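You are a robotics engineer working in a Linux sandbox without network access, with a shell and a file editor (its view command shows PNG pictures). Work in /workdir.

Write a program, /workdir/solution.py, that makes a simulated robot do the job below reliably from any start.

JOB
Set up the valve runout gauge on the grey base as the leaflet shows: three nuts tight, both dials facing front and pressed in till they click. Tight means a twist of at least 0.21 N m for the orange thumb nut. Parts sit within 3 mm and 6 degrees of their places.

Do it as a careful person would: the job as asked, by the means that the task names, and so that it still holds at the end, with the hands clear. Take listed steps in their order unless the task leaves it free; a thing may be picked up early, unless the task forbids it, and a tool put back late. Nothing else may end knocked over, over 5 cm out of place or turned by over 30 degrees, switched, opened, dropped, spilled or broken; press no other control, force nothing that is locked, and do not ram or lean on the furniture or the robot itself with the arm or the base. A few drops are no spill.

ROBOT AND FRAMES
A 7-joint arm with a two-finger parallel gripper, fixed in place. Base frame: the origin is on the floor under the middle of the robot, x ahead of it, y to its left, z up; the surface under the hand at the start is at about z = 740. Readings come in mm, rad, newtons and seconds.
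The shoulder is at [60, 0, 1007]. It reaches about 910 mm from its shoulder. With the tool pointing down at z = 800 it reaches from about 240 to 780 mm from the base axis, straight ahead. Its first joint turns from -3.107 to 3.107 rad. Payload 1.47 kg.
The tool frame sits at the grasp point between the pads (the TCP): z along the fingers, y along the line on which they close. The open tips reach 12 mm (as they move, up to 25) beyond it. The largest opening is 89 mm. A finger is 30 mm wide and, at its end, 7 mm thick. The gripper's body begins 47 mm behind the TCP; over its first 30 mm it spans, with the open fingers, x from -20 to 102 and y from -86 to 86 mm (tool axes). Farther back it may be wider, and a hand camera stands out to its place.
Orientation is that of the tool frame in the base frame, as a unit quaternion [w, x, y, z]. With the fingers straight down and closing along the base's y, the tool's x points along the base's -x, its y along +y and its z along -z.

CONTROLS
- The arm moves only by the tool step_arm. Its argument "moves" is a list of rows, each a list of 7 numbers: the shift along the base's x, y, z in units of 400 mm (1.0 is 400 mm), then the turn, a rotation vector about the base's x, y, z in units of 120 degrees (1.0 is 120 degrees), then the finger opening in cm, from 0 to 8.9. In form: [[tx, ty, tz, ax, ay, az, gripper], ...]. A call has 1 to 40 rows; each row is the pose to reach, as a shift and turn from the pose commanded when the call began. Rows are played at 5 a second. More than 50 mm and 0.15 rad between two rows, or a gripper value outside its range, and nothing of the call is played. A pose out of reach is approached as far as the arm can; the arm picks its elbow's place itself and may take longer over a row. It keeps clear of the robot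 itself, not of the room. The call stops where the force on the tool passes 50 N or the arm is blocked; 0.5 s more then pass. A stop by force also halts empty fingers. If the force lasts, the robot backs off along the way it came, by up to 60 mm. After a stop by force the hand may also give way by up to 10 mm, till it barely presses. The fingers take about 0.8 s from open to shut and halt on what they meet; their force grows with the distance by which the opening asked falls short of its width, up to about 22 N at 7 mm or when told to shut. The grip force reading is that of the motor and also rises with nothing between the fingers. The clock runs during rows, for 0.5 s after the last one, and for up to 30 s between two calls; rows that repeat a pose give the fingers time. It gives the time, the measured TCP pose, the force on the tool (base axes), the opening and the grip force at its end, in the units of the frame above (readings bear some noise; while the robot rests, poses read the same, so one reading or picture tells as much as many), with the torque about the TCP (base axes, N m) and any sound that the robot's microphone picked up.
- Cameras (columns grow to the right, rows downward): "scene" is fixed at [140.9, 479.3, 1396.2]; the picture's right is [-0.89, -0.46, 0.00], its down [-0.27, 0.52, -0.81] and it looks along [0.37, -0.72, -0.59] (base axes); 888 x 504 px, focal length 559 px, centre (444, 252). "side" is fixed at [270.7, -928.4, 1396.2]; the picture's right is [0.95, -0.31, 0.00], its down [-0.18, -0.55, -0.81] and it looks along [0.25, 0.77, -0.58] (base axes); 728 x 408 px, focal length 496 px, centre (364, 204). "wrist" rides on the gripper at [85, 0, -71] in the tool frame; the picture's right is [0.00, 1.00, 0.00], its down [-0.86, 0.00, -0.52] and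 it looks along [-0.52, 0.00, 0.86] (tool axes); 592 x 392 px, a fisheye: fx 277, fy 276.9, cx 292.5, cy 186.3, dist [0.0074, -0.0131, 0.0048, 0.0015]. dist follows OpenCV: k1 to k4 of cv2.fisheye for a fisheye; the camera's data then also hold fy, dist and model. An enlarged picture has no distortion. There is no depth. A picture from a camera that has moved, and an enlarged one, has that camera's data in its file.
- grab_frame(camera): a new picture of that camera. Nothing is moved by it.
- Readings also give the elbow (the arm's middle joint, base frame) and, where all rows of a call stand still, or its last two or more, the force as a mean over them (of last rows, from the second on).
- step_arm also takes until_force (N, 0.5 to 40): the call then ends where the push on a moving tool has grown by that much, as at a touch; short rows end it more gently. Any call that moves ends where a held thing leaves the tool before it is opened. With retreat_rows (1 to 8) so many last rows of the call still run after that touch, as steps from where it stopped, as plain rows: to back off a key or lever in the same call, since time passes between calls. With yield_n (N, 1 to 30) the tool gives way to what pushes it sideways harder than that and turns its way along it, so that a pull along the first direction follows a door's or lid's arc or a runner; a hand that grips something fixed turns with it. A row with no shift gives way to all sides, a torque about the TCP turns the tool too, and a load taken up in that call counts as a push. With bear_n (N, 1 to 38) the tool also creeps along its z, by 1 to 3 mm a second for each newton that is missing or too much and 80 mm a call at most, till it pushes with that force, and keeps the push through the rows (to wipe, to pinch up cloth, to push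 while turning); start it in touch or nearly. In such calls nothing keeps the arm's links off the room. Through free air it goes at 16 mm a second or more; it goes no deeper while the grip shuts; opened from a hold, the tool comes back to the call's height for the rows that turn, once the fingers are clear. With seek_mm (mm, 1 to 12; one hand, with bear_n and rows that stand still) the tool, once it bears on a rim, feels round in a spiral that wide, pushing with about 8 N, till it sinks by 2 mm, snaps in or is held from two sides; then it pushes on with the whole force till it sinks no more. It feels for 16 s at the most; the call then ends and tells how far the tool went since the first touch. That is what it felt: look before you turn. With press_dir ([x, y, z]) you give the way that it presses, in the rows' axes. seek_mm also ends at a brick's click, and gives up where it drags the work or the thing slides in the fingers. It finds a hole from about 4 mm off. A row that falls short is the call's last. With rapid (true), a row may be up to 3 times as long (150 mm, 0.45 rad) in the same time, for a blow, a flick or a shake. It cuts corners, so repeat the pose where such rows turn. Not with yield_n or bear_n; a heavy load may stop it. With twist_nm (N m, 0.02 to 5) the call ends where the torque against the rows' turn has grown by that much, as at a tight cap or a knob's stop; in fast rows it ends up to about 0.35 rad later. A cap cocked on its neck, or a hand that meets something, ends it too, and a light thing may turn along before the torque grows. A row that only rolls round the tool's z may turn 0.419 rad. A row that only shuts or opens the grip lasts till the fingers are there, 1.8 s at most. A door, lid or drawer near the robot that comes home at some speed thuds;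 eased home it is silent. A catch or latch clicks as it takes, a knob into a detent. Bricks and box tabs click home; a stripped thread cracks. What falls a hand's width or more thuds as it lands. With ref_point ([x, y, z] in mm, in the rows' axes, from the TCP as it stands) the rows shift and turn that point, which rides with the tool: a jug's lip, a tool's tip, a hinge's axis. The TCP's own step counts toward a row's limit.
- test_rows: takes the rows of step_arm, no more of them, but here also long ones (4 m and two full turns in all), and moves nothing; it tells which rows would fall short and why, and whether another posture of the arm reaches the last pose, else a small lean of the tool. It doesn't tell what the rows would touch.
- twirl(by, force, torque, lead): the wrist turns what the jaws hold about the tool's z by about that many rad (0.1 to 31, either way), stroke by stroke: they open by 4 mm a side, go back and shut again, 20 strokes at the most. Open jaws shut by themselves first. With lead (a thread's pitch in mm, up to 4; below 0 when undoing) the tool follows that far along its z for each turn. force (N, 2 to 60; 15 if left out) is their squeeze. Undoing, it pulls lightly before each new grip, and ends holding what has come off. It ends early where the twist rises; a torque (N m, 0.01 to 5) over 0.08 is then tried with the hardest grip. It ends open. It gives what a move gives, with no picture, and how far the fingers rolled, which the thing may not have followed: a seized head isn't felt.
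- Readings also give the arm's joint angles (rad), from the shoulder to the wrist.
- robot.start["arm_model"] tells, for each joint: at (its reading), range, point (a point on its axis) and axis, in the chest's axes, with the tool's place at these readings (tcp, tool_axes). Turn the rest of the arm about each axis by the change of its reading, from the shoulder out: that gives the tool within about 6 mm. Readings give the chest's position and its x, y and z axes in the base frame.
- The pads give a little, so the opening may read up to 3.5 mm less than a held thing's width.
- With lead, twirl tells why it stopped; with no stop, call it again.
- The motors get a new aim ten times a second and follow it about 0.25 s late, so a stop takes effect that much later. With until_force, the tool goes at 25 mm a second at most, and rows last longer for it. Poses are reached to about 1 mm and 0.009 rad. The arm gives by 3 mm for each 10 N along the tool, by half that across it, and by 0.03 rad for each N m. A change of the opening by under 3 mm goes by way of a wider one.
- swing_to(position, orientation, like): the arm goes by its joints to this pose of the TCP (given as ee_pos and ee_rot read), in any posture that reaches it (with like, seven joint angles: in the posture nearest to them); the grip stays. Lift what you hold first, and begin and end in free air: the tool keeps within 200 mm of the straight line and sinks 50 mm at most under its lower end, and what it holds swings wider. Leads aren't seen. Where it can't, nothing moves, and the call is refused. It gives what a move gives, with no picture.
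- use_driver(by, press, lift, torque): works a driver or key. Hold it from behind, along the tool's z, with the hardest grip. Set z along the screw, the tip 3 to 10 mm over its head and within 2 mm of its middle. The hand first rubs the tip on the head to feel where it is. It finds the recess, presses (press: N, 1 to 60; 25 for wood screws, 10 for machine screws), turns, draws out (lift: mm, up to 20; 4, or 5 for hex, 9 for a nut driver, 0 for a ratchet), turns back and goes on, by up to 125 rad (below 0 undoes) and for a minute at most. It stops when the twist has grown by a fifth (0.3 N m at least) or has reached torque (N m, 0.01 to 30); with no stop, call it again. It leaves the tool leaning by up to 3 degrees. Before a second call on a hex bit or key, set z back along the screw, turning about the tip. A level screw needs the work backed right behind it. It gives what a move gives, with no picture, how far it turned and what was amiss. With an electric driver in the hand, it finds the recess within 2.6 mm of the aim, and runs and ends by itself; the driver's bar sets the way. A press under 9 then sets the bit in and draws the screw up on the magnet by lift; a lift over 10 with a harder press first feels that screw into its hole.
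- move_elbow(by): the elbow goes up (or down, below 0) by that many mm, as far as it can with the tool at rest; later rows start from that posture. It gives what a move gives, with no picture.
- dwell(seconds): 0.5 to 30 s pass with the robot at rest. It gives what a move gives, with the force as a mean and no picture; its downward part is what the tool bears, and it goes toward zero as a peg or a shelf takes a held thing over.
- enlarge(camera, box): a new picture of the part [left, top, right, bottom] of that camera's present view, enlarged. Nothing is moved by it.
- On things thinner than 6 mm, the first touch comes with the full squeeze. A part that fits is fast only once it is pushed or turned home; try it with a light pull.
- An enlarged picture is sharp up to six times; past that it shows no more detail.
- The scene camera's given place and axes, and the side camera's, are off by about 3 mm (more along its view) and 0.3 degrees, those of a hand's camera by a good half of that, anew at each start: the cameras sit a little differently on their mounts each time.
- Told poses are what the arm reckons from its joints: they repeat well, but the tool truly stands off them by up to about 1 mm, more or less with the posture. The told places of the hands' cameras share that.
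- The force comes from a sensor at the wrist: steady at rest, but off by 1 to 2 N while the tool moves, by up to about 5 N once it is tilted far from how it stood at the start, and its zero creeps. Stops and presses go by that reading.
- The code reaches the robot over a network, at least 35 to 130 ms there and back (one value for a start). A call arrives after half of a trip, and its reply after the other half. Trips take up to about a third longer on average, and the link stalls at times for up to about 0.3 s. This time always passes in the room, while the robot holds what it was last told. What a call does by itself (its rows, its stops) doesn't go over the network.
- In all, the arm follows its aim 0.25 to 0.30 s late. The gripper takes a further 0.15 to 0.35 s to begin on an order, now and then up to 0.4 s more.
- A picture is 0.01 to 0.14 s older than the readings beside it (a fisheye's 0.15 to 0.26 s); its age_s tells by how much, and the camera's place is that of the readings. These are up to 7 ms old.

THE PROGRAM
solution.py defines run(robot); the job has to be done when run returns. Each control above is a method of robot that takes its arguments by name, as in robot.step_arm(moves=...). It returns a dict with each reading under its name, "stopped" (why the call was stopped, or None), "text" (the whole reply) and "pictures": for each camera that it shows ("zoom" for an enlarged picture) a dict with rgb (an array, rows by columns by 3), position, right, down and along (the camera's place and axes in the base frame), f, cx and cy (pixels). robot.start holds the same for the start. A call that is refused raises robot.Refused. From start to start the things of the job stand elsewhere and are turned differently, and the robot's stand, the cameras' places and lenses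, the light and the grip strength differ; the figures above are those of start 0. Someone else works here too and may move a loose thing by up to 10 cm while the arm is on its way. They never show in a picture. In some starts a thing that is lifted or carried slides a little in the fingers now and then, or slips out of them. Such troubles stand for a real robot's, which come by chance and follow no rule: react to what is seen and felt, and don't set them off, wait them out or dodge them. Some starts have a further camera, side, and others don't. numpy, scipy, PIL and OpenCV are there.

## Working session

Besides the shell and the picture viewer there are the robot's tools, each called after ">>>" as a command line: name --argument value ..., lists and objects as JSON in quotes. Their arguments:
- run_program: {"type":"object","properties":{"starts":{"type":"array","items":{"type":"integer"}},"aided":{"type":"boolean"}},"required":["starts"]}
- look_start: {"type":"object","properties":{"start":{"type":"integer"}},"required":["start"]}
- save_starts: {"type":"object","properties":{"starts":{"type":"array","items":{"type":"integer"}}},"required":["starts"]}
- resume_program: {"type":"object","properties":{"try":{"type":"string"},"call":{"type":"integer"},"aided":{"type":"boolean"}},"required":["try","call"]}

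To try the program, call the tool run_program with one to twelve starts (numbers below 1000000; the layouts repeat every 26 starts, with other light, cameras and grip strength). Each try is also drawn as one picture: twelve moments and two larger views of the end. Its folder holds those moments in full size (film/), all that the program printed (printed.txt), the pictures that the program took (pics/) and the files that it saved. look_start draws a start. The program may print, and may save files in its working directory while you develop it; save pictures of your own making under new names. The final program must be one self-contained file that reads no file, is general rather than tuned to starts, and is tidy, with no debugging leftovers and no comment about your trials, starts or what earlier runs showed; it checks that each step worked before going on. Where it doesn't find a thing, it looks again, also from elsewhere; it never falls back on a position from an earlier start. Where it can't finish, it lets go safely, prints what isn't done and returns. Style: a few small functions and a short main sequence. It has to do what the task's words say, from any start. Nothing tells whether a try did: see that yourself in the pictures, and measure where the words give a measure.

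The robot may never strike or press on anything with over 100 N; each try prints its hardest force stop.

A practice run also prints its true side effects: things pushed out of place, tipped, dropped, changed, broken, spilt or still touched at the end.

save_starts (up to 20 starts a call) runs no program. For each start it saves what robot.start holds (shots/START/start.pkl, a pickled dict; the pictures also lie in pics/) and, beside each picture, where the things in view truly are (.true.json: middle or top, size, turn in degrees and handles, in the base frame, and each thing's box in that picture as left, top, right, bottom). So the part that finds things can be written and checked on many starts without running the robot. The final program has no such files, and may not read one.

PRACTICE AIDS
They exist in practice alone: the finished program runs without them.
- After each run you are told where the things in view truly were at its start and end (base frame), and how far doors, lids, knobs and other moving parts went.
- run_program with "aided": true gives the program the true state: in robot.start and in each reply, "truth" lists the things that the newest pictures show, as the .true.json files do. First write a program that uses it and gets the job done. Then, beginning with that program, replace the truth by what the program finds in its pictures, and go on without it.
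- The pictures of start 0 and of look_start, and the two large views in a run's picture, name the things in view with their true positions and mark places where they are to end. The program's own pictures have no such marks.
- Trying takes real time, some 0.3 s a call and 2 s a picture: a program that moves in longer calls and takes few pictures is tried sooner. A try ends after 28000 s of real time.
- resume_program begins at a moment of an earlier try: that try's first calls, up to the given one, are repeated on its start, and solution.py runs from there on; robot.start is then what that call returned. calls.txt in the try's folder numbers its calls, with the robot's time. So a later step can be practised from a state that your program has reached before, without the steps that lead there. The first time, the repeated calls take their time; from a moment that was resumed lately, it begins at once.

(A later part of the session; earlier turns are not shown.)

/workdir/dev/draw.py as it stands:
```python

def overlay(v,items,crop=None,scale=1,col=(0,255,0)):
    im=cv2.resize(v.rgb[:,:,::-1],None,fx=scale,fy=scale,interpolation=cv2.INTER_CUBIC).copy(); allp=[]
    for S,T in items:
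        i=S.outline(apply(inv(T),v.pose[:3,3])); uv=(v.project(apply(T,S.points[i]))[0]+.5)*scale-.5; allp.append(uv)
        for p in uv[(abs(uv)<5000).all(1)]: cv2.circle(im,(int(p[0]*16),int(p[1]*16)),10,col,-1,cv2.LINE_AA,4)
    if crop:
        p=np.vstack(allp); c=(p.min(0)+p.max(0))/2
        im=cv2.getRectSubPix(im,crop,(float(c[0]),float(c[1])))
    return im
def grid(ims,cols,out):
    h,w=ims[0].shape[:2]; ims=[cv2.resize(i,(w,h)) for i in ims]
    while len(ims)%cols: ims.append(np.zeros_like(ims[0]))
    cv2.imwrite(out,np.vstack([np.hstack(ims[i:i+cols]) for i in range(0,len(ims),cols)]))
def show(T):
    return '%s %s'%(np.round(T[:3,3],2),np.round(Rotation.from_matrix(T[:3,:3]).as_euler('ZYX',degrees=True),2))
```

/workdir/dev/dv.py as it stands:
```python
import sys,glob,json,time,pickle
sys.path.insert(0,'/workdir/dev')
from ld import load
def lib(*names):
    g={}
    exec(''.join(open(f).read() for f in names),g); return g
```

```bash
cd /workdir; cat src/d_arm.py src/e_plan.py
```

```text
# ---------------------------------------------------------------- the arm's reach and bulk

SHOULDER = np.array([60.0, 0.0, 1007.0])
REACH = 641.0
DOWN = turn(X, 180)
CAMERA = shift(85, 0, -71) @ turn(Y, -31.1) @ turn(Z, 90)


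def fingertip(gap):
    """How far the fingers reach beyond the TCP."""
    return math.sqrt(55 ** 2 - (gap / 2 - 9) ** 2) - 30


def hand_boxes(width, gap):
    """Low and high corners of the boxes that hold the hand's half at +y, from width to gap."""
    h, tip = gap / 2, fingertip(width)
    return np.array([
        ((-16, h, tip - 39), (16, h + 7, tip)), ((-7.5, h, tip - 45), (7.5, h + 14, tip - 8)),
        ((-14, h - 2, tip - 60), (14, h + 24, tip - 41)),
        ((-14, h - 12, tip - 85), (14, h + 34, tip - 49)),
        ((-7, 30, -95), (7, min(h + 51, 87), tip - 58 - gap / 8)),
        ((-20, -52, -80), (31, 52, -45)), ((-38, -52, -150), (38, 52, -76)),
        ((-53, -53, -280), (53, 53, -140)), ((-56, -18, -120), (0, 18, -77)),
        ((74, -22, -96), (110, 22, -62)), ((30, -15, -126), (90, 15, -85))])


@functools.lru_cache(None)
def fingers(gap):
    return Shape([box(*corners.T) * (1, side, 1) for corners in hand_boxes(gap, gap)[:6]
                  for side in (-1, 1)], spacing=50)


def wrists(tools):
    """For tool poses: the wrist's centre, its distance from the shoulder, its bend and its roll."""
    x, y, z, tcp = np.moveaxis(tools[..., :3, :], -1, 0)
    flange = tcp - 247 * z - SHOULDER
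    unit = lambda v: v / (norm(v, axis=-1, keepdims=True) + 1e-9)
    across = lambda v: unit(v - (v * z).sum(-1, keepdims=True) * z)
    outward = unit(flange * (1, 1, 0))
    offset = across(outward + 0.5 * Z * (z * outward).sum(-1, keepdims=True).clip(0))
    wrist = flange - 76 * offset
    far = norm(wrist, axis=-1)
    pitch = (np.arcsin(wrist[..., 2] / far) - 0.22
             - np.arccos(np.clip((far ** 2 + 34700) / (702 * far), -1, 1)))[..., None]
    forearm = np.cos(pitch) * unit(wrist * (1, 1, 0)) + np.sin(pitch) * Z
    return (wrist + SHOULDER, far, np.arccos(np.clip((forearm * z).sum(-1), -1, 1)),
            np.arctan2(-(offset * y).sum(-1), (offset * x).sum(-1)))


def strain(tools):
    """How hard the arm finds these poses; infinite where it can't reach them."""
    _, far, bend, roll = wrists(tools)
    lean = np.degrees(np.arccos(np.clip(-tools[..., 2, 2], -1, 1)))
    cost = ((lean / 38) ** 2 + np.clip((far - 610) / 30, 0, None) + np.clip(2 - bend / 0.25, 0, None)
            + np.clip((abs(roll) - 2.6) / 0.4, 0, None))
    beyond = (far > REACH) | (far < 230) | (lean > 68) | ((abs(roll) > 2.95) & (far > 600))
    return np.where(beyond, np.inf, cost)


def within_reach(T):
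    """T, drawn toward the shoulder as far as the arm needs it."""
    for _ in range(4):
        wrist, far = wrists(T)[:2]
        inward = (SHOULDER - wrist) * (1, 1, 0)
        T = shift(inward / norm(inward) * max(far - REACH - 2, 0)) @ T
    return T


def box_distance(points, boxes):
    outside = np.maximum(np.maximum(boxes[:, 0] - points[:, None], points[:, None] - boxes[:, 1]), 0)
    return math.sqrt(np.einsum("ijk,ijk->ij", outside, outside).min(initial=1e4))


def bench_room(tools, boxes):
    """The height of the hand's lowest corner above the bench."""
    up = tools[..., 2, :3] * 1.0
    up[..., 1] = -abs(up[..., 1])
    lowest = up @ boxes.mean(1).T - abs(up) @ np.ptp(boxes, axis=1).T / 2
    return np.minimum(lowest.min(-1) + tools[..., 2, 3], wrists(tools)[0][..., 2] - 62) - BENCH


def room(tool, boxes, points, enough=20.0):
    """The least distance between the hand and the points, counted up to enough."""
    local = (points - tool[:3, 3]) @ tool[:3, :3]
    local[:, 1] = abs(local[:, 1])
    near = ((local > boxes.min((0, 1)) - enough) & (local < boxes.max((0, 1)) + enough)).all(1)
    return min(box_distance(local[near], boxes), enough)


def to_polar(T):
    """A pose as bearing, radius and height about the shoulder, lean (two numbers) and roll."""
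    x, y = T[:2, 3] - SHOULDER[:2]
    local = turn(Z, -math.degrees(math.atan2(y, x))) @ T
    axis = np.cross(-Z, local[:3, 2])
    lean = axis * math.atan2(norm(axis), -local[2, 2]) / (norm(axis) + 1e-12)
    upright = inv(nudged(DOWN, np.r_[0, 0, 0, lean])) @ local
    return np.r_[math.atan2(y, x), math.hypot(x, y), T[2, 3], lean[:2],
                 math.atan2(upright[1, 0], upright[0, 0])]


def from_polar(polar):
    bearing, radius, height, lean_x, lean_y, roll = polar
    local = nudged(DOWN, np.r_[radius, 0, height, lean_x, lean_y, 0]) @ turn(Z, math.degrees(roll))
    return shift(SHOULDER[:2], 0) @ turn(Z, math.degrees(bearing)) @ local


def sweep(*corners):
    """Poses, one for each row, along straight lines between polar corners."""
    poses = []
    for a, b in zip(corners, corners[1:]):
        marks = [from_polar(a + (b - a) * k / 12) for k in range(13)]
        steps = np.array([difference(B, A) for A, B in zip(marks, marks[1:])])
        count = 12 * max(norm(steps[:, :3], axis=1).max() / 42, norm(steps[:, 3:], axis=1).max() / 0.14)
        count = math.ceil(count - 1e-3)
        poses += [within_reach(from_polar(a + (b - a) * (k + 1) / count)) for k in range(count)]
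    return poses


def line(start, goal, step=40.0):
    delta = difference(goal, start)
    count = max(1, math.ceil(norm(delta[:3]) / step), math.ceil(norm(delta[3:]) / 0.13))
    return [nudged(start, delta * (k + 1) / count) for k in range(count)]


# ---------------------------------------------------------------- planning grips and hand-overs

SPARE = 10.0        # how much wider than a thing the fingers open
HOVER = 60.0        # how far short of a grip the hand stops to look
HAND_OVER = 4.0     # the cost of setting a thing down and taking it again

# Where the pads may bear: closing axis, width, and the middle and half sides of the patch.
PINCHES = {
    "vee": [(Y, 14, (0, 0, 14), (22, 0, 13)), (X, 44, (0, 0, 15), (0, 7, 15))],
    "stop": [(X, 44, (0, 0, 13), (0, 7, 11)), (Y, 23, (0, 0, 26), (2, 0, 2))],
    "valve": [(X, 7, (0, 9, 0), (0, 30, 0))],
    "roller": [(Y, 20, (-3, 0, 9), (12, 0, 9)), (X, 82, (16, 0, 11), (0, 1, 1))],
    "arm": [(Y, 22, (-15, 0, 7), (38, 0, 7))],
    "nut": [(Y, 28, (0, 0, 8), (0, 0, 8))],
    "black": [(Y, 20, (0, 0, 44), (0, 0, 22))],
    "brass": [(Y, 20, (0, 0, 32), (0, 0, 20))],
    "dial": [(Y, 42, (-2, 0, 0), (6, 0, 0)), (X, 17, (0, 0, 0), (0, 10, 10))]}
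ROUND_THE_BEZEL = [turn(X, angle) for angle in (15, -15, 30, -30, 45, -45)]

# A place for a thing: its pose, the thing that bears it, how far it slides in from above,
# and whether it is the thing's seat in the gauge.
Place = collections.namedtuple("Place", "pose owner lift final", defaults=(None, 0, False))
# Tool poses in a thing's frame, with the thing's width, the fingers' opening and a cost for each.
Grips = collections.namedtuple("Grips", "poses widths openings costs")
# One carry: the tool's pose for taking the thing, the thing's pose in the hand, and where it goes.
Step = collections.namedtuple("Step", "cost thing tool held width opening place")


@functools.lru_cache(None)
def grips(kind):
    """All good tool poses for holding a thing of the kind, in the thing's frame."""
    found = []
    for axis, width, middle, half in PINCHES[kind]:
        patch = np.array(list(itertools.product(*(np.linspace(-h, h, h + 1) for h in half)))) + middle
        tip, boxes = fingertip(width), hand_boxes(width, width + SPARE)
        for roll, angle in itertools.product((0, 180), range(0, 360, 15)):
            facing = shift(middle) @ turn(axis, angle) @ turn(Z, roll + 90 * axis[0])
            for bite, offset in itertools.product((-7, -4, -1, 2, 5, 8, 11, 15, 20), (0, -5, 5, -10, 10)):
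                tool = facing @ shift(offset, 0, bite - tip)
                x, _, z = apply(inv(tool), patch).T
                depth = np.minimum(16 - abs(x), 19.5 - abs(z - tip + 19.5))
                if depth.max() > 4 and room(tool, boxes, SHAPES[kind].skin, 3) > 2:
                    borne = patch[depth > 0]
                    cost = (6 / (2 + norm(borne.std(0))) + norm(borne.mean(0) - middle) / 12
                            + max(0, 9 - depth.max()) / 3 + abs(offset) / 30)
                    found.append((tool, width, min(width + SPARE, 89), cost + 4 * (width > 70)))
    if kind == "dial":
        found += [(spin @ tool, 42, opening, cost + 0.6) for tool, width, opening, cost in found
                  for spin in ROUND_THE_BEZEL if width == 42 and cost < 2.2
                  and room(spin @ tool, hand_boxes(width, opening), SHAPES[kind].skin, 3) > 2]
    return Grips(*map(np.array, zip(*found)))


def tightness(gap, least):
    return np.where(gap < least, np.inf, np.clip((least + 3.5 - gap) / 2.5, 0, None) ** 2)


def prospects(kind, ways, place):
    """The tool's poses and their costs on an empty bench, for each twin and grip at the place."""
    tools = place.pose @ np.array(TWINS[kind])[:, None] @ ways.poses
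    cost = np.where(tools[..., 2, 2] < -0.37, ways.costs, np.inf)
    if kind == "nut" and place.lift:
        off_axis = norm(apply(inv(place.pose), tools[..., :3, 3])[..., :2], axis=-1)
        cost[(tools[..., 2, 2] > -0.995) | (off_axis > 2.5)] = np.inf
    for width, opening in set(zip(ways.widths, ways.openings)):
        some = np.isfinite(cost) & (ways.widths == width)
        cost[some] += tightness(bench_room(tools[some], hand_boxes(width, opening)), 1.5)
    some = np.isfinite(cost)
    cost[some] += np.maximum(strain(tools[some]), strain(shift(0, 0, place.lift + 5) @ tools[some]))
    return tools, cost


def surroundings(points, centre):
    """The points near centre, thinned out where only the bulk of the hand can come."""
    far = norm(points - centre, axis=1)
    return np.vstack([points[far < 70], thinned(points[(far >= 70) & (far < 380)], 7)])


def crowding(tool, width, opening, points):
    """The cost of the hand's nearness to the points, on its way in along the tool's z."""
    boxes = hand_boxes(width, opening)
    boxes[:, 0, 2] -= HOVER
    boxes[5:] += np.array([-2, 2])[:, None]
    cost = tightness(room(tool, boxes, points, 5), 1.0)
    return cost + tightness(norm(points - wrists(tool)[0], axis=1).min(initial=99), 66) if cost < 9 else np.inf


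def cheapest_chain(table, ends):
    """The cheapest way from place 0 to one of the ends, as its cost and a list of (place, grip)."""
    left = np.where(ends, 0, np.inf)
    for _ in range(4 if len(table) > 2 else 1):
        onward = table + left[:, None]
        onward[0] = np.inf
        totals = table + onward.min(0)
        left = np.where(ends, 0, totals.min(1) + HAND_OVER)
    chain, place = [], 0
    while np.isfinite(left[0]) and not ends[place]:
        way = totals[place].argmin()
        chain += [(place, way), (onward[:, way].argmin(), way)]
        place = chain[-1][0]
    return left[0], chain


def first_step(thing, ways, places, ends, points):
    """Plans from the first of the places to an end, testing for room only what the plan uses."""
    tools, costs = map(np.array, zip(*(prospects(thing.kind, ways, place) for place in places)))
    table, tested, near = costs.min(1), set(), {}
    while True:
        cost, chain = cheapest_chain(table, np.array(ends))
        chain = [(place, costs[place, :, way].argmin(), way) for place, way in chain]
        if tested.issuperset(chain):
            break
        for place, twin, way in set(chain) - tested:
            if place not in near:
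                near[place] = surroundings(points, apply(places[place].pose, thing.shape.centre))
            costs[place, twin, way] += crowding(
                tools[place, twin, way], ways.widths[way], ways.openings[way], near[place])
            table[place, way] = costs[place, :, way].min()
        tested.update(chain)
    if not chain:
        return None
    take, give, way = tools[chain[0]], tools[chain[1]], chain[0][2]
    held = inv(take) @ places[0].pose
    log("plan", thing.kind, cost, "steps", len(chain) // 2, "tested", len(tested), "w", ways.widths[way], ways.openings[way], "polar", np.degrees(to_polar(take)[3:]).round(), np.degrees(to_polar(give)[3:]).round(), "grip", ways.poses[way][:3, 3].round())  # DEV
    return Step(cost, thing, take, held, ways.widths[way], ways.openings[way],
                places[chain[1][0]]._replace(pose=give @ held))


def free_spot(thing, scene):
    """A spot of the bench that is easy to reach and far from everything but the thing."""
    spots = np.mgrid[380:640:10, -280:281:10].reshape(2, -1).T + (0, scene.base.centre[1])
    free = np.minimum(cKDTree(scene.points(thing)[:, :2]).query(spots)[0], 120)
    return spots[np.argmax(free - abs(norm(spots - SHOULDER[:2], axis=1) - 450) / 6)]


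def resting_places(thing, scene):
    """Places where the thing may be set down for a while: on the free bench, or in the holder."""
    spot, others = free_spot(thing, scene), cKDTree(scene.points(thing))
    lies = LYING[thing.kind][:1 if thing.kind == "valve" else 3 if thing.kind in ("arm", "roller") else 2]
    poses = [shift(spot, 0) @ T for lie in lies for T in headings(thing.kind, laid(thing.kind, lie), 12)]
    places = [Place(T) for T in poses if others.query(apply(T, thing.shape.skin[::9]))[0].min() > 8]
    for holder in scene.of_kind("holder") if thing.kind == "dial" else ():
        for hole in (holder.pose @ shift(0, y, 71) for y in (-34, 34)):
            if all(norm(other.centre - hole[:3, 3]) > 40 for other in scene.others(thing, holder)):
                places += [Place(hole @ spin, holder, 36) for spin in SPINS]
    return places


def plan_to_seat(thing, seat, scene):
    """The first step of the easiest way to the seat, with changes of grip if they are needed."""
    ways, points, places = grips(thing.kind), scene.points(thing), [Place(thing.pose), seat]
    step = first_step(thing, ways, places, [False, True], points)
    if step and step.cost < 2 * HAND_OVER + 4:
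        return step
    places += resting_places(thing, scene)
    return first_step(thing, ways, places, [place is seat for place in places], points)


def plan_aside(thing, scene, ways, skew=0):
    """A step to a resting place. With a skew, the fingers come askew and turn it as they shut."""
    pose = shift(thing.centre) @ turn(Z, skew) @ shift(-thing.centre) @ thing.pose
    angle = math.radians(abs(skew))
    ways = ways._replace(openings=np.minimum(ways.openings / math.cos(angle) + 32 * math.tan(angle), 89))
    places = [Place(pose)] + resting_places(thing, scene)
    points = scene.points() if skew else scene.points(thing)
    return first_step(thing, ways, places, [place is not places[0] for place in places], points)


def next_step(kind, seat, scene):
    """Brings a part nearer to the seat, or out of a tight spot, or takes away what is in its way."""
    parts = [thing for thing in scene.of_kind(kind) if not thing.seated]
    steps = [step for step in (plan_to_seat(thing, seat, scene) for thing in parts) if step]
    if steps:
        return min(steps, key=lambda step: step.cost)
    neighbours = [thing for thing in scene.others(*parts) if thing.kind in PINCHES and not thing.seated
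                  and any(cKDTree(part.skin).query(thing.skin)[0].min() < 25 for part in parts)]
    ways_out = ([(thing, 0) for thing in neighbours]
                + list(itertools.product(parts + neighbours, (20, -20, 35, -35, 50, -50))))
    for thing, skew in ways_out:
        if step := plan_aside(thing, scene, grips(thing.kind), skew):
            return step
    raise Mishap("the fingers can't get at it")


class Scene:
    """What is known to be on the bench, and where things were looked for in vain."""

    def __init__(self, base):
        self.base, self.things, self.clutter, self.misses = base, [base], np.zeros((0, 3)), []
        self.stale = True

    def of_kind(self, kind):
        return [thing for thing in self.things if thing.kind == kind]

    def others(self, *left_out):
        return [thing for thing in self.things if thing not in left_out]

    def points(self, *left_out):
        return np.vstack([self.clutter] + [thing.skin for thing in self.others(*left_out)])

    def doubts(self, thing):
        """How often a close look failed to find such a thing at its place."""
        return sum(miss.kind == thing.kind and norm(miss.centre - thing.centre) < 6 for miss in self.misses)
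```

```bash
cd /workdir; cat src/f_hand.py src/g_survey.py
```

```text
# ---------------------------------------------------------------- moving and looking

class Unfinished(Exception):
    """The job can't go on; the message tells why."""


class Mishap(Exception):
    """A step went wrong and may be tried again."""


# A held thing, its pose in the tool's frame and its width between the pads.
Load = collections.namedtuple("Load", "thing pose width")


class Hand:
    """The arm, its gripper and its camera."""

    def __init__(self, robot):
        self.robot, self.lens = robot, robot.start["pictures"]["wrist"]
        self.mount_error, self.balance, self.load, self.clicked = np.eye(4), None, None, False
        self.note(robot.start)
        self.opening = self.gap

    def note(self, reply):
        self.reply, self.gap = reply, reply["finger_gap"]
        self.joints, self.force = np.array(reply["joint angles"]), np.array(reply["contact_force"])
        self.tool = shift(reply["ee_pos"])
        self.tool[:3, :3] = Rotation.from_quat(np.roll(reply["ee_rot"], -1)).as_matrix()
        self.clicked |= bool(re.search("heard:.*(snap|click)", reply["text"]))
        if self.load and self.gap < self.load.width * 0.75 - 2:
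            self.load = None
            raise Mishap("it slipped out of the fingers")

    def play(self, poses, rest=0, **options):
        """Runs through the poses; tells whether the arm got to the last one."""
        poses = list(poses) or [self.tool]
        poses += poses[-1:] * rest
        scale = np.repeat([400, math.radians(120)], 3)
        for first in range(0, len(poses), 40):
            part = poses[first:first + 40]
            rows = [[*map(float, difference(T, self.tool) / scale), min(float(self.opening) / 10, 8.9)]
                    for T in part]
            self.note(self.robot.step_arm(moves=rows, **options))
            miss = difference(part[-1], self.tool)
            if self.reply["stopped"] or norm(miss[:3]) > 5 or norm(miss[3:]) > 0.06:
                return False
        return True

    def move(self, goal, step=40.0, **options):
        return self.play(line(self.tool, goal, step), **options)

    def grip(self, opening):
        self.opening, self.load = opening, None
        self.play([], rest=2)

    def untwist(self):
        """Brings the elbow back over the line from shoulder to wrist, high above the bench."""
        start = to_polar(self.tool)
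        top = np.r_[start[:2], max(start[2], 1000), start[3:]]
        self.play(sweep(start, top, np.r_[top[0], min(top[1], 520), top[2:]]))
        posture = np.array([start[0], 0.3, 0, 1.6, 0, 1.2, wrists(self.tool)[3]])
        with contextlib.suppress(self.robot.Refused):
            self.note(self.robot.swing_to(position=self.reply["ee_pos"],
                                          orientation=self.reply["ee_rot"], like=posture.tolist()))

    def routes(self, goal):
        """Ways to goal as (up, across, down), the lowest and straightest first."""
        start, end = to_polar(self.tool), to_polar(goal)
        wound = lambda angle, near: angle + math.tau * round((near - angle) / math.tau)
        start[5] = wound(start[5], self.joints[6] + self.joints[4] * max(math.cos(self.joints[5]), 0))
        roll = wrists(goal)[3]
        if abs(wound(roll, start[5])) < math.pi + 0.03:
            roll = wound(roll, start[5])
        end[5] = wound(end[5], roll)
        for rise, radius in sorted(itertools.product(range(0, 300, 25), (900, 600, 480)),
                                   key=lambda way: way[0] - way[1] / 4):
            height = min(max(start[2], end[2]) + rise, max(start[2], end[2], 1150))
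            tops = [np.r_[p[0], r, height, p[3:]] for p in (start, end)
                    for r in (p[1], min(p[1], radius))]
            yield sweep(start, tops[0]), sweep(*tops[:2], *tops[:1:-1]), sweep(tops[2], end)

    def bulk(self, opening):
        """Boxes that hold the hand and its load while the fingers go to the opening."""
        gaps = sorted((self.gap, self.gap if self.load else opening))
        boxes = np.vstack([hand_boxes(0, gaps[1]), hand_boxes(0, gaps[0])[:4]])
        if self.load:
            corners = apply(self.load.pose, self.load.thing.shape.vertices)
            corners = np.vstack([corners, corners * (1, -1, 1)])
            boxes = np.vstack([boxes, [(corners.min(0), corners.max(0))]])
        return boxes

    def travel(self, goal, points, opening=0):
        """Takes the hand to goal over everything on the bench; tells whether it got there."""
        for again in (False, True):
            if again or abs(self.joints[2]) > (1.5 if self.load else 0.8):
                self.untwist()
            boxes = self.bulk(opening)
            up, across, down = next(
                (route for route in self.routes(goal)
                 if all(bench_room(T, boxes) > 15 and room(T, boxes, points) > 15 for T in route[1])),
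                ([], [], []))
            if len(up) > 1 or up and up[0][2, 3] > self.tool[2, 3] + 2:
                self.play(up)
            self.opening = opening
            if self.play(across + across[-1:] + down, rest=4) and norm(difference(goal, self.tool)[:3]) < 30:
                return True
        return False

    def look(self, target=None, half=150):
        """A square picture of the hand camera about the target, half pixels to each side of it."""
        middle = np.array([self.lens["cx"], self.lens["cy"]])
        if target is not None:
            sight = apply(inv(self.tool @ CAMERA), target)
            aside = norm(sight[:2]) + 1e-6
            middle += sight[:2] / aside * self.lens["f"] * math.atan2(aside, sight[2])
        middle = np.clip(middle, half, np.array(self.lens["rgb"].shape[1::-1]) - half).astype(int)
        reply = self.robot.enlarge(camera="wrist", box=np.r_[middle - half, middle + half].tolist())
        view = View(reply["pictures"]["zoom"], self.tool, self.gap, self.mount_error, self.balance)
        log("look", view=view)  # DEV
        self.balance = view.balance
        return view


def viewpoint(target, distance, heading, tilt):
    """The tool pose from which the hand camera looks at target; tilt 31 looks straight down."""
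    return (shift(target) @ turn(Z, heading) @ DOWN @ turn(Y, tilt)
            @ shift(-apply(CAMERA, (0, 0, distance))))


def best_viewpoint(target, distance, inner):
    """An easy pose for a look at target from above, with the wrist toward the spot inner."""
    tilts, headings = np.mgrid[31:0:-10, 0:360:30].reshape(2, -1)
    tools = np.array([viewpoint(target, distance, h, t) for h, t in zip(headings, tilts)])
    wrist, far = wrists(tools)[:2]
    cost = np.minimum(strain(tools), far / 50) + (31 - tilts) / 12 + norm(wrist[:, :2] - inner, axis=1) / 150
    return within_reach(tools[cost.argmin()])


# ---------------------------------------------------------------- surveying the bench

COUNTS = dict(holder=1, rest=1, vee=2, stop=1, arm=2, nut=3, roller=1, brass=1, dial=2, black=1, valve=1)
BARE, TAPE = ((33, 80), (0.11, 0.34), (0.3, 9)), ((38, 56), (0.3, 1), (0.62, 9))
# Two rounds of spots to look at: x, and y from the base's middle.
ROUNDS = [[(460, -300), (700, -300), (720, -100), (460, -100), (460, 100), (720, 100), (700, 300), (460, 300)],
          [(380, 200), (590, 300), (780, 200), (590, 0), (380, 0), (380, -200), (590, -300), (780, -200)]]


def find_base(hand):
    """Finds the base and the leaflet behind it, and how the hand camera truly sits."""
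    for y in (0, -150, 150):
        hand.travel(best_viewpoint((600, y, BENCH), 510, (300, y)), np.zeros((0, 3)), 89)
        views = [hand.look(half=170)]
        sure, pose = (search("base", views, []) or [(0, None)])[0]
        if sure > 0.75:
            break
    else:
        raise Unfinished("the grey base isn't in sight")
    base = Thing("base", pose)
    for heading in (100, 0, -100):
        hand.travel(within_reach(viewpoint(apply(pose, (5, -30, 30)), 260, heading, 10)), base.skin, 89)
        views.append(hand.look())
    hand.mount_error = calibrate(base, views)
    log("base", base.pose, "mount", hand.mount_error)  # DEV
    for view in views:
        view.pose = view.told @ hand.mount_error
    scene = Scene(base)
    scene.things.append(find_leaflet(base, views))
    log("leaflet", scene.things[-1].pose)  # DEV
    return scene


def candidates(kind, scene, views, usual, hints):
    """Things of the kind that the views may show, the surest first. hints are likely poses."""
    hints = [thing.pose for thing in hints if thing.kind == kind]
    for rest in scene.of_kind("rest") if kind == "valve" else ():
        hints += [rest.pose @ flip @ shift(0, y, 25) for flip in FLIPS for y in (-5, 0, 5)]
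    near = lambda T: best_views(views, apply(T, SHAPES[kind].centre))
    found = [judge(kind, T, near(T), scene.things, FLAT) for T in hints]
    if sum(sure > 0.93 for sure, _ in found) < COUNTS[kind] - len(scene.of_kind(kind)) or kind == "valve":
        found += search(kind, views, scene.things, usual)
    found.sort(key=lambda f: -f[0])
    if kind == "dial" or not usual:
        found[:5] = [propped(kind, sure, T, near(T), scene.things) for sure, T in found[:5]]
    things = [(sure, Thing(kind, T)) for sure, T in found]
    return sorted(((sure - 0.15 * scene.doubts(thing), thing) for sure, thing in things), key=lambda f: -f[0])


def add_missing(scene, views, usual, hints, least):
    """Adds to the scene what it lacks and the views show."""
    for kind, count in COUNTS.items():
        if len(scene.of_kind(kind)) < count:
            for sure, thing in candidates(kind, scene, views, usual, hints):
                apart = all(not other.shape.holds(apply(inv(other.pose), thing.skin), 1).mean() > 0.15
                            and norm(other.centre - thing.centre) > 12 for other in scene.of_kind(kind))
                log("cand" if not (sure > least and apart and len(scene.of_kind(kind)) < count) else "found", kind, sure, thing.pose) if apart and sure > 0.5 else 0  # DEV
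                if sure > least and apart and len(scene.of_kind(kind)) < count:
                    scene.things.append(thing)


def find_clutter(scene, views):
    """Points that fill whatever else stands on the bench: no view shows bare bench behind them."""
    middle = scene.base.centre[1]
    cells = np.mgrid[310:930:7, middle - 520:middle + 520:7, BENCH + 5:BENCH + 110:8].transpose(1, 2, 3, 0)
    free, strange = np.zeros((2, *cells.shape[:3]), bool)
    for view in views:
        pixels = view.project(cells)[0]
        shown, bare = view.shows(pixels), view.coloured(BARE) | view.coloured(TAPE)
        bare = cv2.morphologyEx(bare.astype(np.uint8), cv2.MORPH_OPEN, np.ones((5, 5))) > 0
        known = np.any([view.silhouette(thing.shape, thing.pose, 4) for thing in scene.things], axis=0)
        free |= shown & view.at(bare, pixels)
        strange |= shown & ~view.at(bare | known, pixels)
    filled = strange & ~free
    filled[..., 0] = cv2.morphologyEx(filled[..., 0].astype(np.uint8), cv2.MORPH_OPEN, np.ones((2, 2)))
    points = cells[np.logical_and.accumulate(filled, axis=2)]
    return points[cKDTree(scene.points()[:, :2]).query(points[:, :2])[0] > 9]


def survey(hand, scene):
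    """Finds all loose things anew; looks from further places if some are missing."""
    points, middle, views = scene.points(), scene.base.centre[1], []
    loose = [thing for thing in scene.things if thing.kind in COUNTS and not thing.seated]
    scene.things, scene.clutter = scene.others(*loose), np.zeros((0, 3))
    for spots, usual, least in zip(ROUNDS, (True, False), (0.8, 0.55)):
        for x, y in spots:
            hand.travel(best_viewpoint((x, middle + y, BENCH), 370, (500, middle)), points, 89)
            views.append(hand.look())
        add_missing(scene, views, usual, loose, least)
        if all(len(scene.of_kind(kind)) == count for kind, count in COUNTS.items()):
            break
    scene.clutter = find_clutter(scene, views)
    log("clutter", len(scene.clutter))  # DEV
```

```bash
cd /workdir; cat src/h_work.py src/z_main.py; cat dev/build.py dev/m_dev.py
```

```text
# ---------------------------------------------------------------- taking and setting parts

THREAD, PITCH, TIGHT = 8.0, 1.25, 0.32      # a nut's way on its thread (mm), per turn, and N m


def best_fit(shape, guesses, view, spread, blockers=(), axes=np.eye(4)):
    """The best of the fits from several guesses; the first is the likeliest."""
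    fits = [fit(shape, guess, [view], spread, blockers, axes=axes) for guess in guesses]
    away = lambda T: norm(apply(T, shape.vertices) - apply(guesses[0], shape.vertices), axis=1).mean()
    return max(fits, key=lambda f: f[1] - 0.006 * away(f[0]))


def confirm(hand, scene, thing):
    """Looks closely at a loose thing and corrects its pose."""
    view, others = hand.look(thing.centre), scene.others(thing)
    guesses = [shift(x, y, 0) @ thing.pose for x, y in itertools.product((0, -7, 7), repeat=2)]
    pose = best_fit(thing.shape, guesses, view, (4, 4, 0.7, 1, 1, 5), solids(others))[0]
    sure = judge(thing.kind, pose, [view], others, (1,) * 6, (0.8,))[0]
    log("confirm", thing.kind, sure, difference(pose, thing.pose), draw=[(thing.shape, pose)])  # DEV
    if sure < max(0.5, (0.6 if thing.shape.glint else 0.75) - 0.12 * scene.doubts(thing)):
        scene.misses.append(thing)
        raise Mishap("it isn't where it was seen")
    thing.pose = pose


def find_in_hand(hand, view):
    """Corrects the pose of the load, which may have slid or turned between the pads."""
    thing, held = hand.load[:2]
    pads = shift(0, 0, fingertip(hand.gap) - 8)
    guesses = [hand.tool @ shift(x, 0, z) @ pads @ turn(Y, angle) @ inv(pads) @ held
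               for x, z, angle in itertools.product((0, -7, 7), (0, -7, 7), (0, -14, 14))]
    twist = 3 if thing.kind == "dial" else 0.4
    thing.pose, share = best_fit(thing.shape, guesses, view, (3, 0.2, 2, twist, 4, twist), axes=hand.tool)
    hand.load = hand.load._replace(pose=inv(hand.tool) @ thing.pose)
    log("held", share, difference(hand.load.pose, held), draw=[(thing.shape, thing.pose)])  # DEV
    if share < 0.4:
        raise Mishap("it doesn't sit in the fingers as it should")


def take(hand, scene, step):
    """Grips a thing as planned and lifts it, unless it has moved so that a new plan is due."""
    thing, planned, back = step.thing, step.thing.pose, shift(0, 0, -HOVER)
    if not hand.travel(step.tool @ back, scene.points(), step.opening):
        raise Mishap("the hand didn't get to it")
    confirm(hand, scene, thing)
    tool = thing.pose @ inv(planned) @ step.tool
    if norm((tool - step.tool)[:3, 3]) > 4:
        return
    if hand.play(line(hand.tool, tool @ shift(0, 0, 10 - HOVER)) + line(tool @ shift(0, 0, 10 - HOVER), tool, 5), rest=1, until_force=6):
        hand.grip(0)
    log("gripped", hand.gap, step.width, hand.force, difference(hand.tool, tool))  # DEV
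    if hand.opening or not -3.5 < hand.gap - step.width < 2.5:
        hand.grip(step.opening)
        hand.move(tool @ back)
        raise Mishap("the grip missed")
    hand.load = Load(thing, inv(hand.tool) @ tool @ step.held, step.width)
    hand.move(within_reach(shift(0, 0, max(45, thing.lift + 10)) @ hand.tool), 15, rest=3)
    find_in_hand(hand, hand.look(hand.tool[:3, 3]))


def line_up(hand, scene, place):
    """Brings the load over the place and sees both. Returns the pose that the load is to take."""
    thing, owner = hand.load.thing, place.owner
    tool, points = place.pose @ inv(hand.load.pose), scene.points(thing)
    if not hand.travel(within_reach(shift(0, 0, place.lift + 12) @ tool), points):
        raise Mishap("the hand didn't get to its place")
    view = hand.look(place.pose[:3, 3] + place.lift * Z)
    find_in_hand(hand, view)
    target = place.pose
    if owner:
        blockers = solids(scene.others(owner))
        seen, share = fit(owner.shape, owner.pose, [view], (1.5, 1.5, 1, 0.1, 0.1, 2), blockers)
        log("owner", share, difference(seen, owner.pose), draw=[(owner.shape, seen)])  # DEV
        if 0 < share < 0.45:
            raise Mishap("its place isn't as it was seen")
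        mouth = target[:3, 3] + (place.lift - (61 if thing.kind == "dial" else 0)) * Z
        target = shift(apply(seen @ inv(owner.pose), mouth) - mouth) @ target
    tool, boxes = target @ inv(hand.load.pose), hand_boxes(hand.gap, hand.gap)
    if min(room(tool, boxes, points), bench_room(tool, boxes) + 1) < 0.1 or wrists(tool)[1] > REACH + 6:
        raise Mishap("it has slid too far in the fingers")
    return target


def lower(hand, seated, lift, force):
    """Lowers the tool toward the pose seated while it makes headway; returns the height left."""
    heights = np.r_[np.arange(lift + 2, max(lift - 6, 4), -1.5), np.arange(lift - 6, 4, -5), np.arange(4, -4, -1.5)]
    free, left = hand.force, hand.tool[2, 3] - seated[2, 3]
    for _ in range(6):
        before = left
        hand.play([shift(0, 0, h) @ seated for h in heights[heights < left]], until_force=force)
        left = hand.tool[2, 3] - seated[2, 3]
        log("lowered", difference(hand.tool, seated), hand.force - free)  # DEV
        if left < 1.5 or before - left < 0.7:
            break
        seated = shift((hand.tool - seated)[:2, 3] + 0.15 * (hand.force - free)[:2], 0) @ seated
    return left


def slide_in(hand, target, lift):
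    """Sets the load down at target, feeling for the way in if it stands on a rim."""
    seated, nut = target @ inv(hand.load.pose), hand.load.thing.kind == "nut"
    hand.move(shift(0, 0, lift + 5) @ seated, rest=2)
    left = lower(hand, seated, lift, 7 if lift and not nut else 3)
    if left > max(2.2, lift - 6) and lift:
        hand.play([], rest=2, bear_n=8, seek_mm=3, press_dir=[0, 0, -1])
        log("sought", difference(hand.tool, seated), hand.force)  # DEV
        left = lower(hand, shift((hand.tool - seated)[:2, 3], 0) @ seated, lift, 7)
    return left


def resists(hand):
    """Whether the load holds against a light pull."""
    start = hand.tool
    hand.move(shift(0, 0, 4) @ start, 0.8, until_force=3)
    fast = bool(hand.reply["stopped"])
    hand.move(start, 1)
    return fast


def screw_on(hand):
    """Starts the held nut on its thread by a turn under a light push, then twirls it tight."""
    axis = shift((hand.tool @ hand.load.pose)[:3, 3])
    spun = lambda start, degrees: [axis @ turn(-Z, a) @ inv(axis) @ start
                                   for a in np.linspace(0, degrees, 2 + int(abs(degrees) / 7.5))[1:]]
    hand.play(spun(hand.tool, min(0, -60 - math.degrees(hand.joints[6]))))
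    hand.play(spun(hand.tool, 200), bear_n=3)
    if not resists(hand):
        raise Mishap("the thread didn't catch")
    axis = (hand.tool @ hand.load.pose)[:2, 3]
    hand.grip(38)
    roll = math.degrees(math.atan2(hand.tool[1, 0], hand.tool[0, 0]))
    hand.move(shift(axis, hand.tool[2, 3]) @ turn(Z, roll) @ DOWN, rest=1)
    for _ in range(6):
        hand.note(hand.robot.twirl(by=31, force=15, torque=TIGHT, lead=PITCH))
        if hand.reply["stopped"]:
            break
    if "torque asked" not in (hand.reply["stopped"] or ""):
        raise Mishap("the nut didn't come tight")


def press_home(hand, target):
    """Presses the held dial into its collet till it clicks."""
    for force in (15, 28):
        if not hand.clicked:
            hand.move(shift(0, 0, target[2, 3] - (hand.tool @ hand.load.pose)[2, 3] - 9) @ hand.tool, 1.5, until_force=force)
            log("pressed", difference(hand.tool @ hand.load.pose, target))  # DEV
    return hand.clicked or resists(hand)


def inspect(hand, scene, thing, target):
    """Looks where the thing has come to rest; tells whether that is at target."""
    view = hand.look(apply(target, thing.shape.centre))
    guesses = [shift(0, 0, height) @ target for height in (0, 4, 8, 12)]
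    thing.pose, share = best_fit(thing.shape, guesses, view, (1.5, 1.5, 3, 3, 3, 4), solids(scene.others(thing)))
    miss = difference(thing.pose, target)
    log("inspect", share, miss, draw=[(thing.shape, thing.pose)])  # DEV
    if share < 0.5:
        raise Mishap("it isn't where it was put")
    return norm(miss[:3]) < 2.7 and norm(miss[3:]) < math.radians(6)


def put(hand, scene, place):
    """Sets the load in its place, makes it fast if it is a nut or a dial, and lets go."""
    thing, width = hand.load.thing, hand.load.width
    fastened = place.final and thing.kind in ("nut", "dial")
    short = THREAD if fastened and thing.kind == "nut" else 0
    hand.clicked = False
    for _ in range(3):
        target = line_up(hand, scene, place)
        left = slide_in(hand, shift(0, 0, short) @ target, place.lift - short)
        if left < max(2.2, place.lift - 28):
            break
        hand.move(shift(0, 0, place.lift + 8 - left - short) @ hand.tool, 10)
    else:
        scene.clutter = np.vstack([scene.clutter, apply(target, thing.shape.skin)[:0 if place.owner else None]])
        raise Mishap("it doesn't go in")
    home = True
    if short:
        screw_on(hand)
    elif fastened:
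        home = press_home(hand, target)
    hand.grip(min(width + SPARE, 89))
    hand.move(hand.tool @ shift(0, 0, -HOVER), 20, rest=4)
    thing.pose, thing.lift = target, place.lift
    if inspect(hand, scene, thing, target) and home and place.final:
        thing.pose, thing.seated = place.pose, True


def set_down(hand, scene):
    """Sets the load down on the free bench, in the grip it has."""
    thing, held, width = hand.load
    thing.pose = hand.tool @ held
    step = plan_aside(thing, scene, Grips(inv(held)[None], *np.array([[width], [min(width + SPARE, 89)], [0]])))
    pose = step.place.pose if step and not step.place.owner else laid(thing.kind, thing.pose * (1, 1, 1, 0) + np.diag((0, 0, 0, 1)), 0, free_spot(thing, scene))
    tool = pose @ inv(held)
    hand.travel(shift(0, 0, 25) @ tool, scene.points(thing))
    hand.move(shift(0, 0, -5) @ tool, 2, until_force=4)
    hand.grip(min(width + SPARE, 89))
    hand.move(hand.tool @ shift(0, 0, -HOVER), 20)
    thing.pose = pose


def install(hand, scene, kind, place, lift):
    """Brings one part of the kind into its seat, whatever befalls it on the way."""
    seat = Place(scene.base.pose @ shift(place), scene.base, lift, True)
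    if kind == "dial":
        seat = seat._replace(owner=min(scene.of_kind("arm"), key=lambda arm: norm(arm.centre - seat.pose[:3, 3])))
    trouble = "it isn't on the bench"
    for _ in range(12):
        try:
            if hand.load:
                set_down(hand, scene)
            if scene.stale:
                survey(hand, scene)
            scene.stale = True
            if all(thing.seated for thing in scene.of_kind(kind)):
                raise Mishap("it isn't on the bench")
            step = next_step(kind, seat, scene)
            take(hand, scene, step)
            if hand.load:
                put(hand, scene, step.place)
            scene.stale = False
            if step.thing.seated:
                return
        except Mishap as mishap:
            trouble = str(mishap)
            log("MISHAP", trouble)  # DEV
    raise Unfinished(trouble)


def run(robot):
    hand, scene, todo = Hand(robot), None, list(SEATS)
    try:
        scene = find_base(hand)
        while todo:
            install(hand, scene, *todo[0])
            todo.pop(0)
    except Unfinished as reason:
        print(f"Not fitted: {', '.join(seat[0] for seat in todo)} ({reason}).")
        with contextlib.suppress(Mishap):
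            if hand.load:
                set_down(hand, scene)
    hand.move(within_reach(shift(0, 0, 100) @ hand.tool))
#!/usr/bin/env python3
# build.py            -> final program;  build.py dev [run_folder index] [limit=N] [extra=file]
import sys,glob,pickle,base64,subprocess
src=''.join(open(f).read() for f in sorted(glob.glob('/workdir/src/*.py')))
opts=dict(a.split('=') for a in sys.argv[1:] if '=' in a); args=[a for a in sys.argv[1:] if '=' not in a]
if args:
    state=None
    if len(args)>1:
        st=pickle.load(open(glob.glob(f'/workdir/runs/{args[1]}*')[0]+'/states.pkl','rb'))[int(args[2])]; state=base64.b64encode(pickle.dumps(st)); print('resume at call',st['call'])
    if 'extra' in opts: src+=open(opts['extra']).read()
    src+=open('/workdir/dev/m_dev.py').read()+f'STATE={state!r}\nLIMIT={opts.get("limit",99)}\n'
else:
    src=''.join(l for l in src.splitlines(True) if not l.rstrip().endswith('# DEV'))
open('/workdir/solution.py','w').write(src)
subprocess.run(['python3','-B','-c','import solution'],cwd='/workdir')


# ---- development wrapper
import pickle, base64, time, traceback, os
np.set_printoptions(precision=2, suppress=True, linewidth=200)
_S = dict(calls=0, view=None, rgb=None, file=None, t0=time.time())
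def _fmt(a):
    if isinstance(a, np.ndarray) and a.shape == (4, 4):
        return '<%s %s>' % (a[:3, 3].round(1), Rotation.from_matrix(a[:3, :3]).as_rotvec(degrees=True).round(1))
    if isinstance(a, np.ndarray) and a.shape == (6,):
        return '[%s | %s]' % (' '.join('%.2f' % x for x in a[:3]), ' '.join('%.2f' % x for x in np.degrees(a[3:])))
    if isinstance(a, float): return '%.2f' % a
    return str(a)
def log(*a, view=None, draw=None):
    if _S['file'] is None: _S['file'] = open('log.txt', 'w')
    print(_S['calls'], *map(_fmt, a), file=_S['file'], flush=True)
    if view is not None:
        _S['view'] = view; _S['pic'] = _S['calls']
        _S.setdefault('views', {})[_S['calls']] = dict(pose=view.pose, tool=view.tool, gap=_S['gap'], balance=view.balance, draw=[])
    if draw:
        names = {id(s): k for k, s in SHAPES.items()}
        _S['views'][_S['pic']]['draw'] += [(a[0], names[id(s)], T) for s, T in draw]
    if draw or view is not None: pickle.dump(_S['views'], open('views.pkl', 'wb'))
class Spy:
    def __init__(self, robot): self.robot, self.start, self.Refused = robot, robot.start, robot.Refused
    def __getattr__(self, name):
        def call(**k):
            r = getattr(self.robot, name)(**k); _S['calls'] += 1
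            if 'finger_gap' in r: _S['gap'] = r['finger_gap']
            if name not in ('enlarge', 'test_rows'):
                extra = [l for l in r['text'].split('\n') if not l.startswith(('t:', 'ee_', 'contact_force', 'torque', 'finger_gap', 'grip_force', 'joint a', 'elbow', 'chest', 'joints allow', 'mean force'))]
                extra = [l.split('; the commanded')[0].replace('the force on the tool changed by as much as was asked', 'FORCE') for l in extra]
                log('   .', name, len(k.get('moves', [])), {a: b for a, b in k.items() if a != 'moves'} or '', 't', r['t'], r['ee_pos'], 'F', r['contact_force'], 'T', r['torque'], 'gap', r['finger_gap'], 'q', np.round(r['joint angles'], 1), ' '.join(extra))
            return r
        return call
_install = install
def _save(hand, scene):
    index = sum(t.seated for t in scene.things)
    _S.setdefault('states', {})[index] = dict(call=_S['calls'], things=[(t.kind, t.pose, t.seated) for t in scene.things], clutter=scene.clutter,
        mount=hand.mount_error, balance=hand.balance, stale=scene.stale, opening=hand.opening, lens={k: v for k, v in hand.lens.items() if k != 'rgb'})
    pickle.dump(_S['states'], open('states.pkl', 'wb'))
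    return index
def install(hand, scene, kind, *seat):
    log('=== install', _save(hand, scene), kind, 'real', round(time.time() - _S['t0']))
    _install(hand, scene, kind, *seat); _save(hand, scene)
_run = run
def run(robot):
    global find_base, SEATS
    _S['t0'] = time.time()
    if STATE:
        st = pickle.loads(base64.b64decode(STATE)); _S['calls'] = st['call']; _S['gap'] = robot.start['finger_gap']
        robot.start.setdefault('pictures', {})['wrist'] = dict(st['lens'], rgb=np.zeros((392, 592, 3)))
        def find_base(hand):
            things = [Thing(k, T) for k, T, _ in st['things']]
            for t, s in zip(things, st['things']): t.seated = s[2]
            scene = Scene(things[0]); scene.things, scene.clutter = things, st['clutter']
            hand.mount_error, hand.balance, hand.opening, scene.stale = st['mount'], st['balance'], st['opening'], st.get('stale', False)
            return scene
        SEATS = SEATS[sum(s[2] for s in st['things']):]
    SEATS = SEATS[:LIMIT]
    try: _run(Spy(robot))
    except Exception: log(traceback.format_exc()); print(traceback.format_exc()[-200:])
    log('end real', round(time.time() - _S['t0']))
```

```bash
cd /workdir; cat dev/t_survey.py; cat dev/data.py; cat dev/shown.py; ls runs
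```

```text
from data import *
for k in map(int,sys.argv[1:]):
    vs,base,M=calibrated(k); t0=time.time(); scene=Scene(base); out=[]
    scene.things.append(find_leaflet(base,vs[:1]+vs[7:])); tr=truth(k)
    def log(w,kind,sure,T):
        th=Thing(kind,T); ref=[c for kk,c,_,_ in tr if kk==kind]+([np.r_[REST[k][:2],753]] if kind=='rest' else [])
        e=min([norm((c-th.centre)[:2]) for c in ref] or [-1]); bad=e>4
        if w=='found' and (sure<0.88 or bad) or w=='cand' and sure>0.66: out.append(f"{'' if w=='found' else '('}{kind} {sure:.2f}{f' E{e:.0f}' if bad else ''}{'' if w=='found' else ')'}")
    LIB['log']=log
    add_missing(scene,vs[1:7],True,[],0.8); t1=time.time(); out.append('||')
    add_missing(scene,vs[1:],False,[],0.55)
    print(k,'leaf',(scene.things[1].centre[:2]-LEAF[k][:2]).round(),len(scene.things),' '.join(out),round(t1-t0),round(time.time()-t1),flush=True)
import sys; sys.path.insert(0,'/workdir/dev')
from dv import *
import os
LIB=lib(*[f for f in sorted(glob.glob('/workdir/src/*.py')) if 'z_main' not in f],'/workdir/dev/draw.py'); LIB['log']=print; globals().update(LIB)
NAMES={'blue vee block':'vee','red end stop':'stop','master valve':'valve','yellow roller arm':'roller','tall black spacer':'black','short brass spacer':'brass','green dial arm':'arm','dial indicator':'dial','orange thumb nut':'nut','dial holder':'holder','valve rest':'rest'}
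LEAF={0:(886,-145,0),1:(891,-131,-1),2:(885,-40,-2),3:(880,-178,1),4:(875,-150,-1),5:(875,-65,1),6:(882,-99,-2),7:(881,-105,-2),8:(892,-10,0),9:(884,-82,-2),10:(892,90,0),11:(888,99,1),12:(888,-66,-1)}
REST={0:(735,-6,-7),1:(654,125,-17),2:(631,154,-11),3:(703,90,0),4:(703,90,0),5:(703,140,0),6:(679,172,16),7:(721,95,14),8:(741,201,0),9:(660,129,16),10:(693,310,29),11:(687,276,-4),12:(656,227,-24)}
def folder(k): return glob.glob(f'/workdir/runs/00[89]_start{k}')[0]
def mkview(f,gap=89,mount=np.eye(4),balance=None,tool=None):
    p=load(f); t=shift(p['position']); t[:3,:3]=Rotation.from_matrix(np.column_stack([p[k] for k in ('right','down','along')])).as_matrix()
    v=View(p,t@inv(CAMERA) if tool is None else tool,gap,mount,balance); v.rgb=p['rgb']; return v
def views(k,mount=np.eye(4)):
    fs=sorted(glob.glob(folder(k)+'/pics/*zoom.png')); v0=mkview(fs[0],mount=mount)
    return [v0]+[mkview(f,mount=mount,balance=v0.balance) for f in fs[1:]]
def base_guess(k):
    l=[l for l in open(folder(k)+'/log.txt') if l.startswith('base')][0]
    return shift(np.array(l[l.index('[')+1:l.index(']')].split(),float))
def truth(k):
    out={}
    for c in ('scene','side','wrist'):
        f=f'/workdir/shots/{k}/pics/000_{c}.true.json'
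        if os.path.exists(f):
            for t in json.load(open(f))['things']:
                if t['name'] in NAMES: out[NAMES[t['name']],tuple(t['centre'])]=t
    return [(k_,np.array(c),t['yaw']+90,t['tilt']) for (k_,c),t in out.items()]
def calibrated(k):
    vs=views(k); base=Thing('base',base_guess(k)); M=calibrate(base,vs[1:])
    for v in vs: v.pose=v.told@M
    return vs,base,M
# shown.py run_prefix call... : overlays of the logged fits (env S=size, RAW=1, Z=zoom)
from data import *
class Run:
    def __init__(s,name):
        s.f=glob.glob(f'/workdir/runs/{name}*')[0]; s.V=pickle.load(open(s.f+'/views.pkl','rb'))
        s.pics={int(p.split('/')[-1][:-9]):p for p in glob.glob(s.f+'/pics/*zoom.png')}
        ps=[s.pics[k] for k in sorted(s.pics)]; at=lambda p: np.array(json.load(open(p[:-3]+'json'))['position'])
        while norm(at(ps[0])-s.V[min(s.V)]['pose'][:3,3])>8: ps.pop(0)
        s.pics=dict(zip(sorted(s.V),ps))
    def view(s,c):
        V=s.V[c]; v=mkview(s.pics[c],V['gap'],balance=V['balance'],tool=V['tool']); v.pose=V['pose']; return v
if __name__=='__main__':
    size=int(os.environ.get('S',500)); ims=[]; zoom=float(os.environ.get('Z',1))
    for a in sys.argv[1:]:
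        if '_' in a or a.startswith('0'): r=Run(a); continue
        c=int(a); v=r.view(c); items=[(SHAPES[k],T) for _,k,T in r.V[c]['draw']]
        if zoom>1: im=overlay(v,items[:1],crop=(592,592),scale=zoom)
        else: im=overlay(v,items) if items and not os.environ.get('RAW') else v.rgb[:,:,::-1].copy()
        cv2.putText(im,str(c),(5,20),0,0.7,(255,255,255),2); ims.append(cv2.resize(im,(size,size),interpolation=cv2.INTER_AREA))
    grid(ims,min(len(ims),1500//size),'/tmp/a.png')
001_start0
003_start0
004_start0
005_start0
006_start0
007_start0
007_start7
008_start0
008_start12
008_start4
008_start7
009_start1
009_start10
009_start11
009_start2
009_start3
009_start5
009_start6
009_start8
009_start9
010_start0
010_start4
011_start0
012_start4
013_start4
014_start4
```

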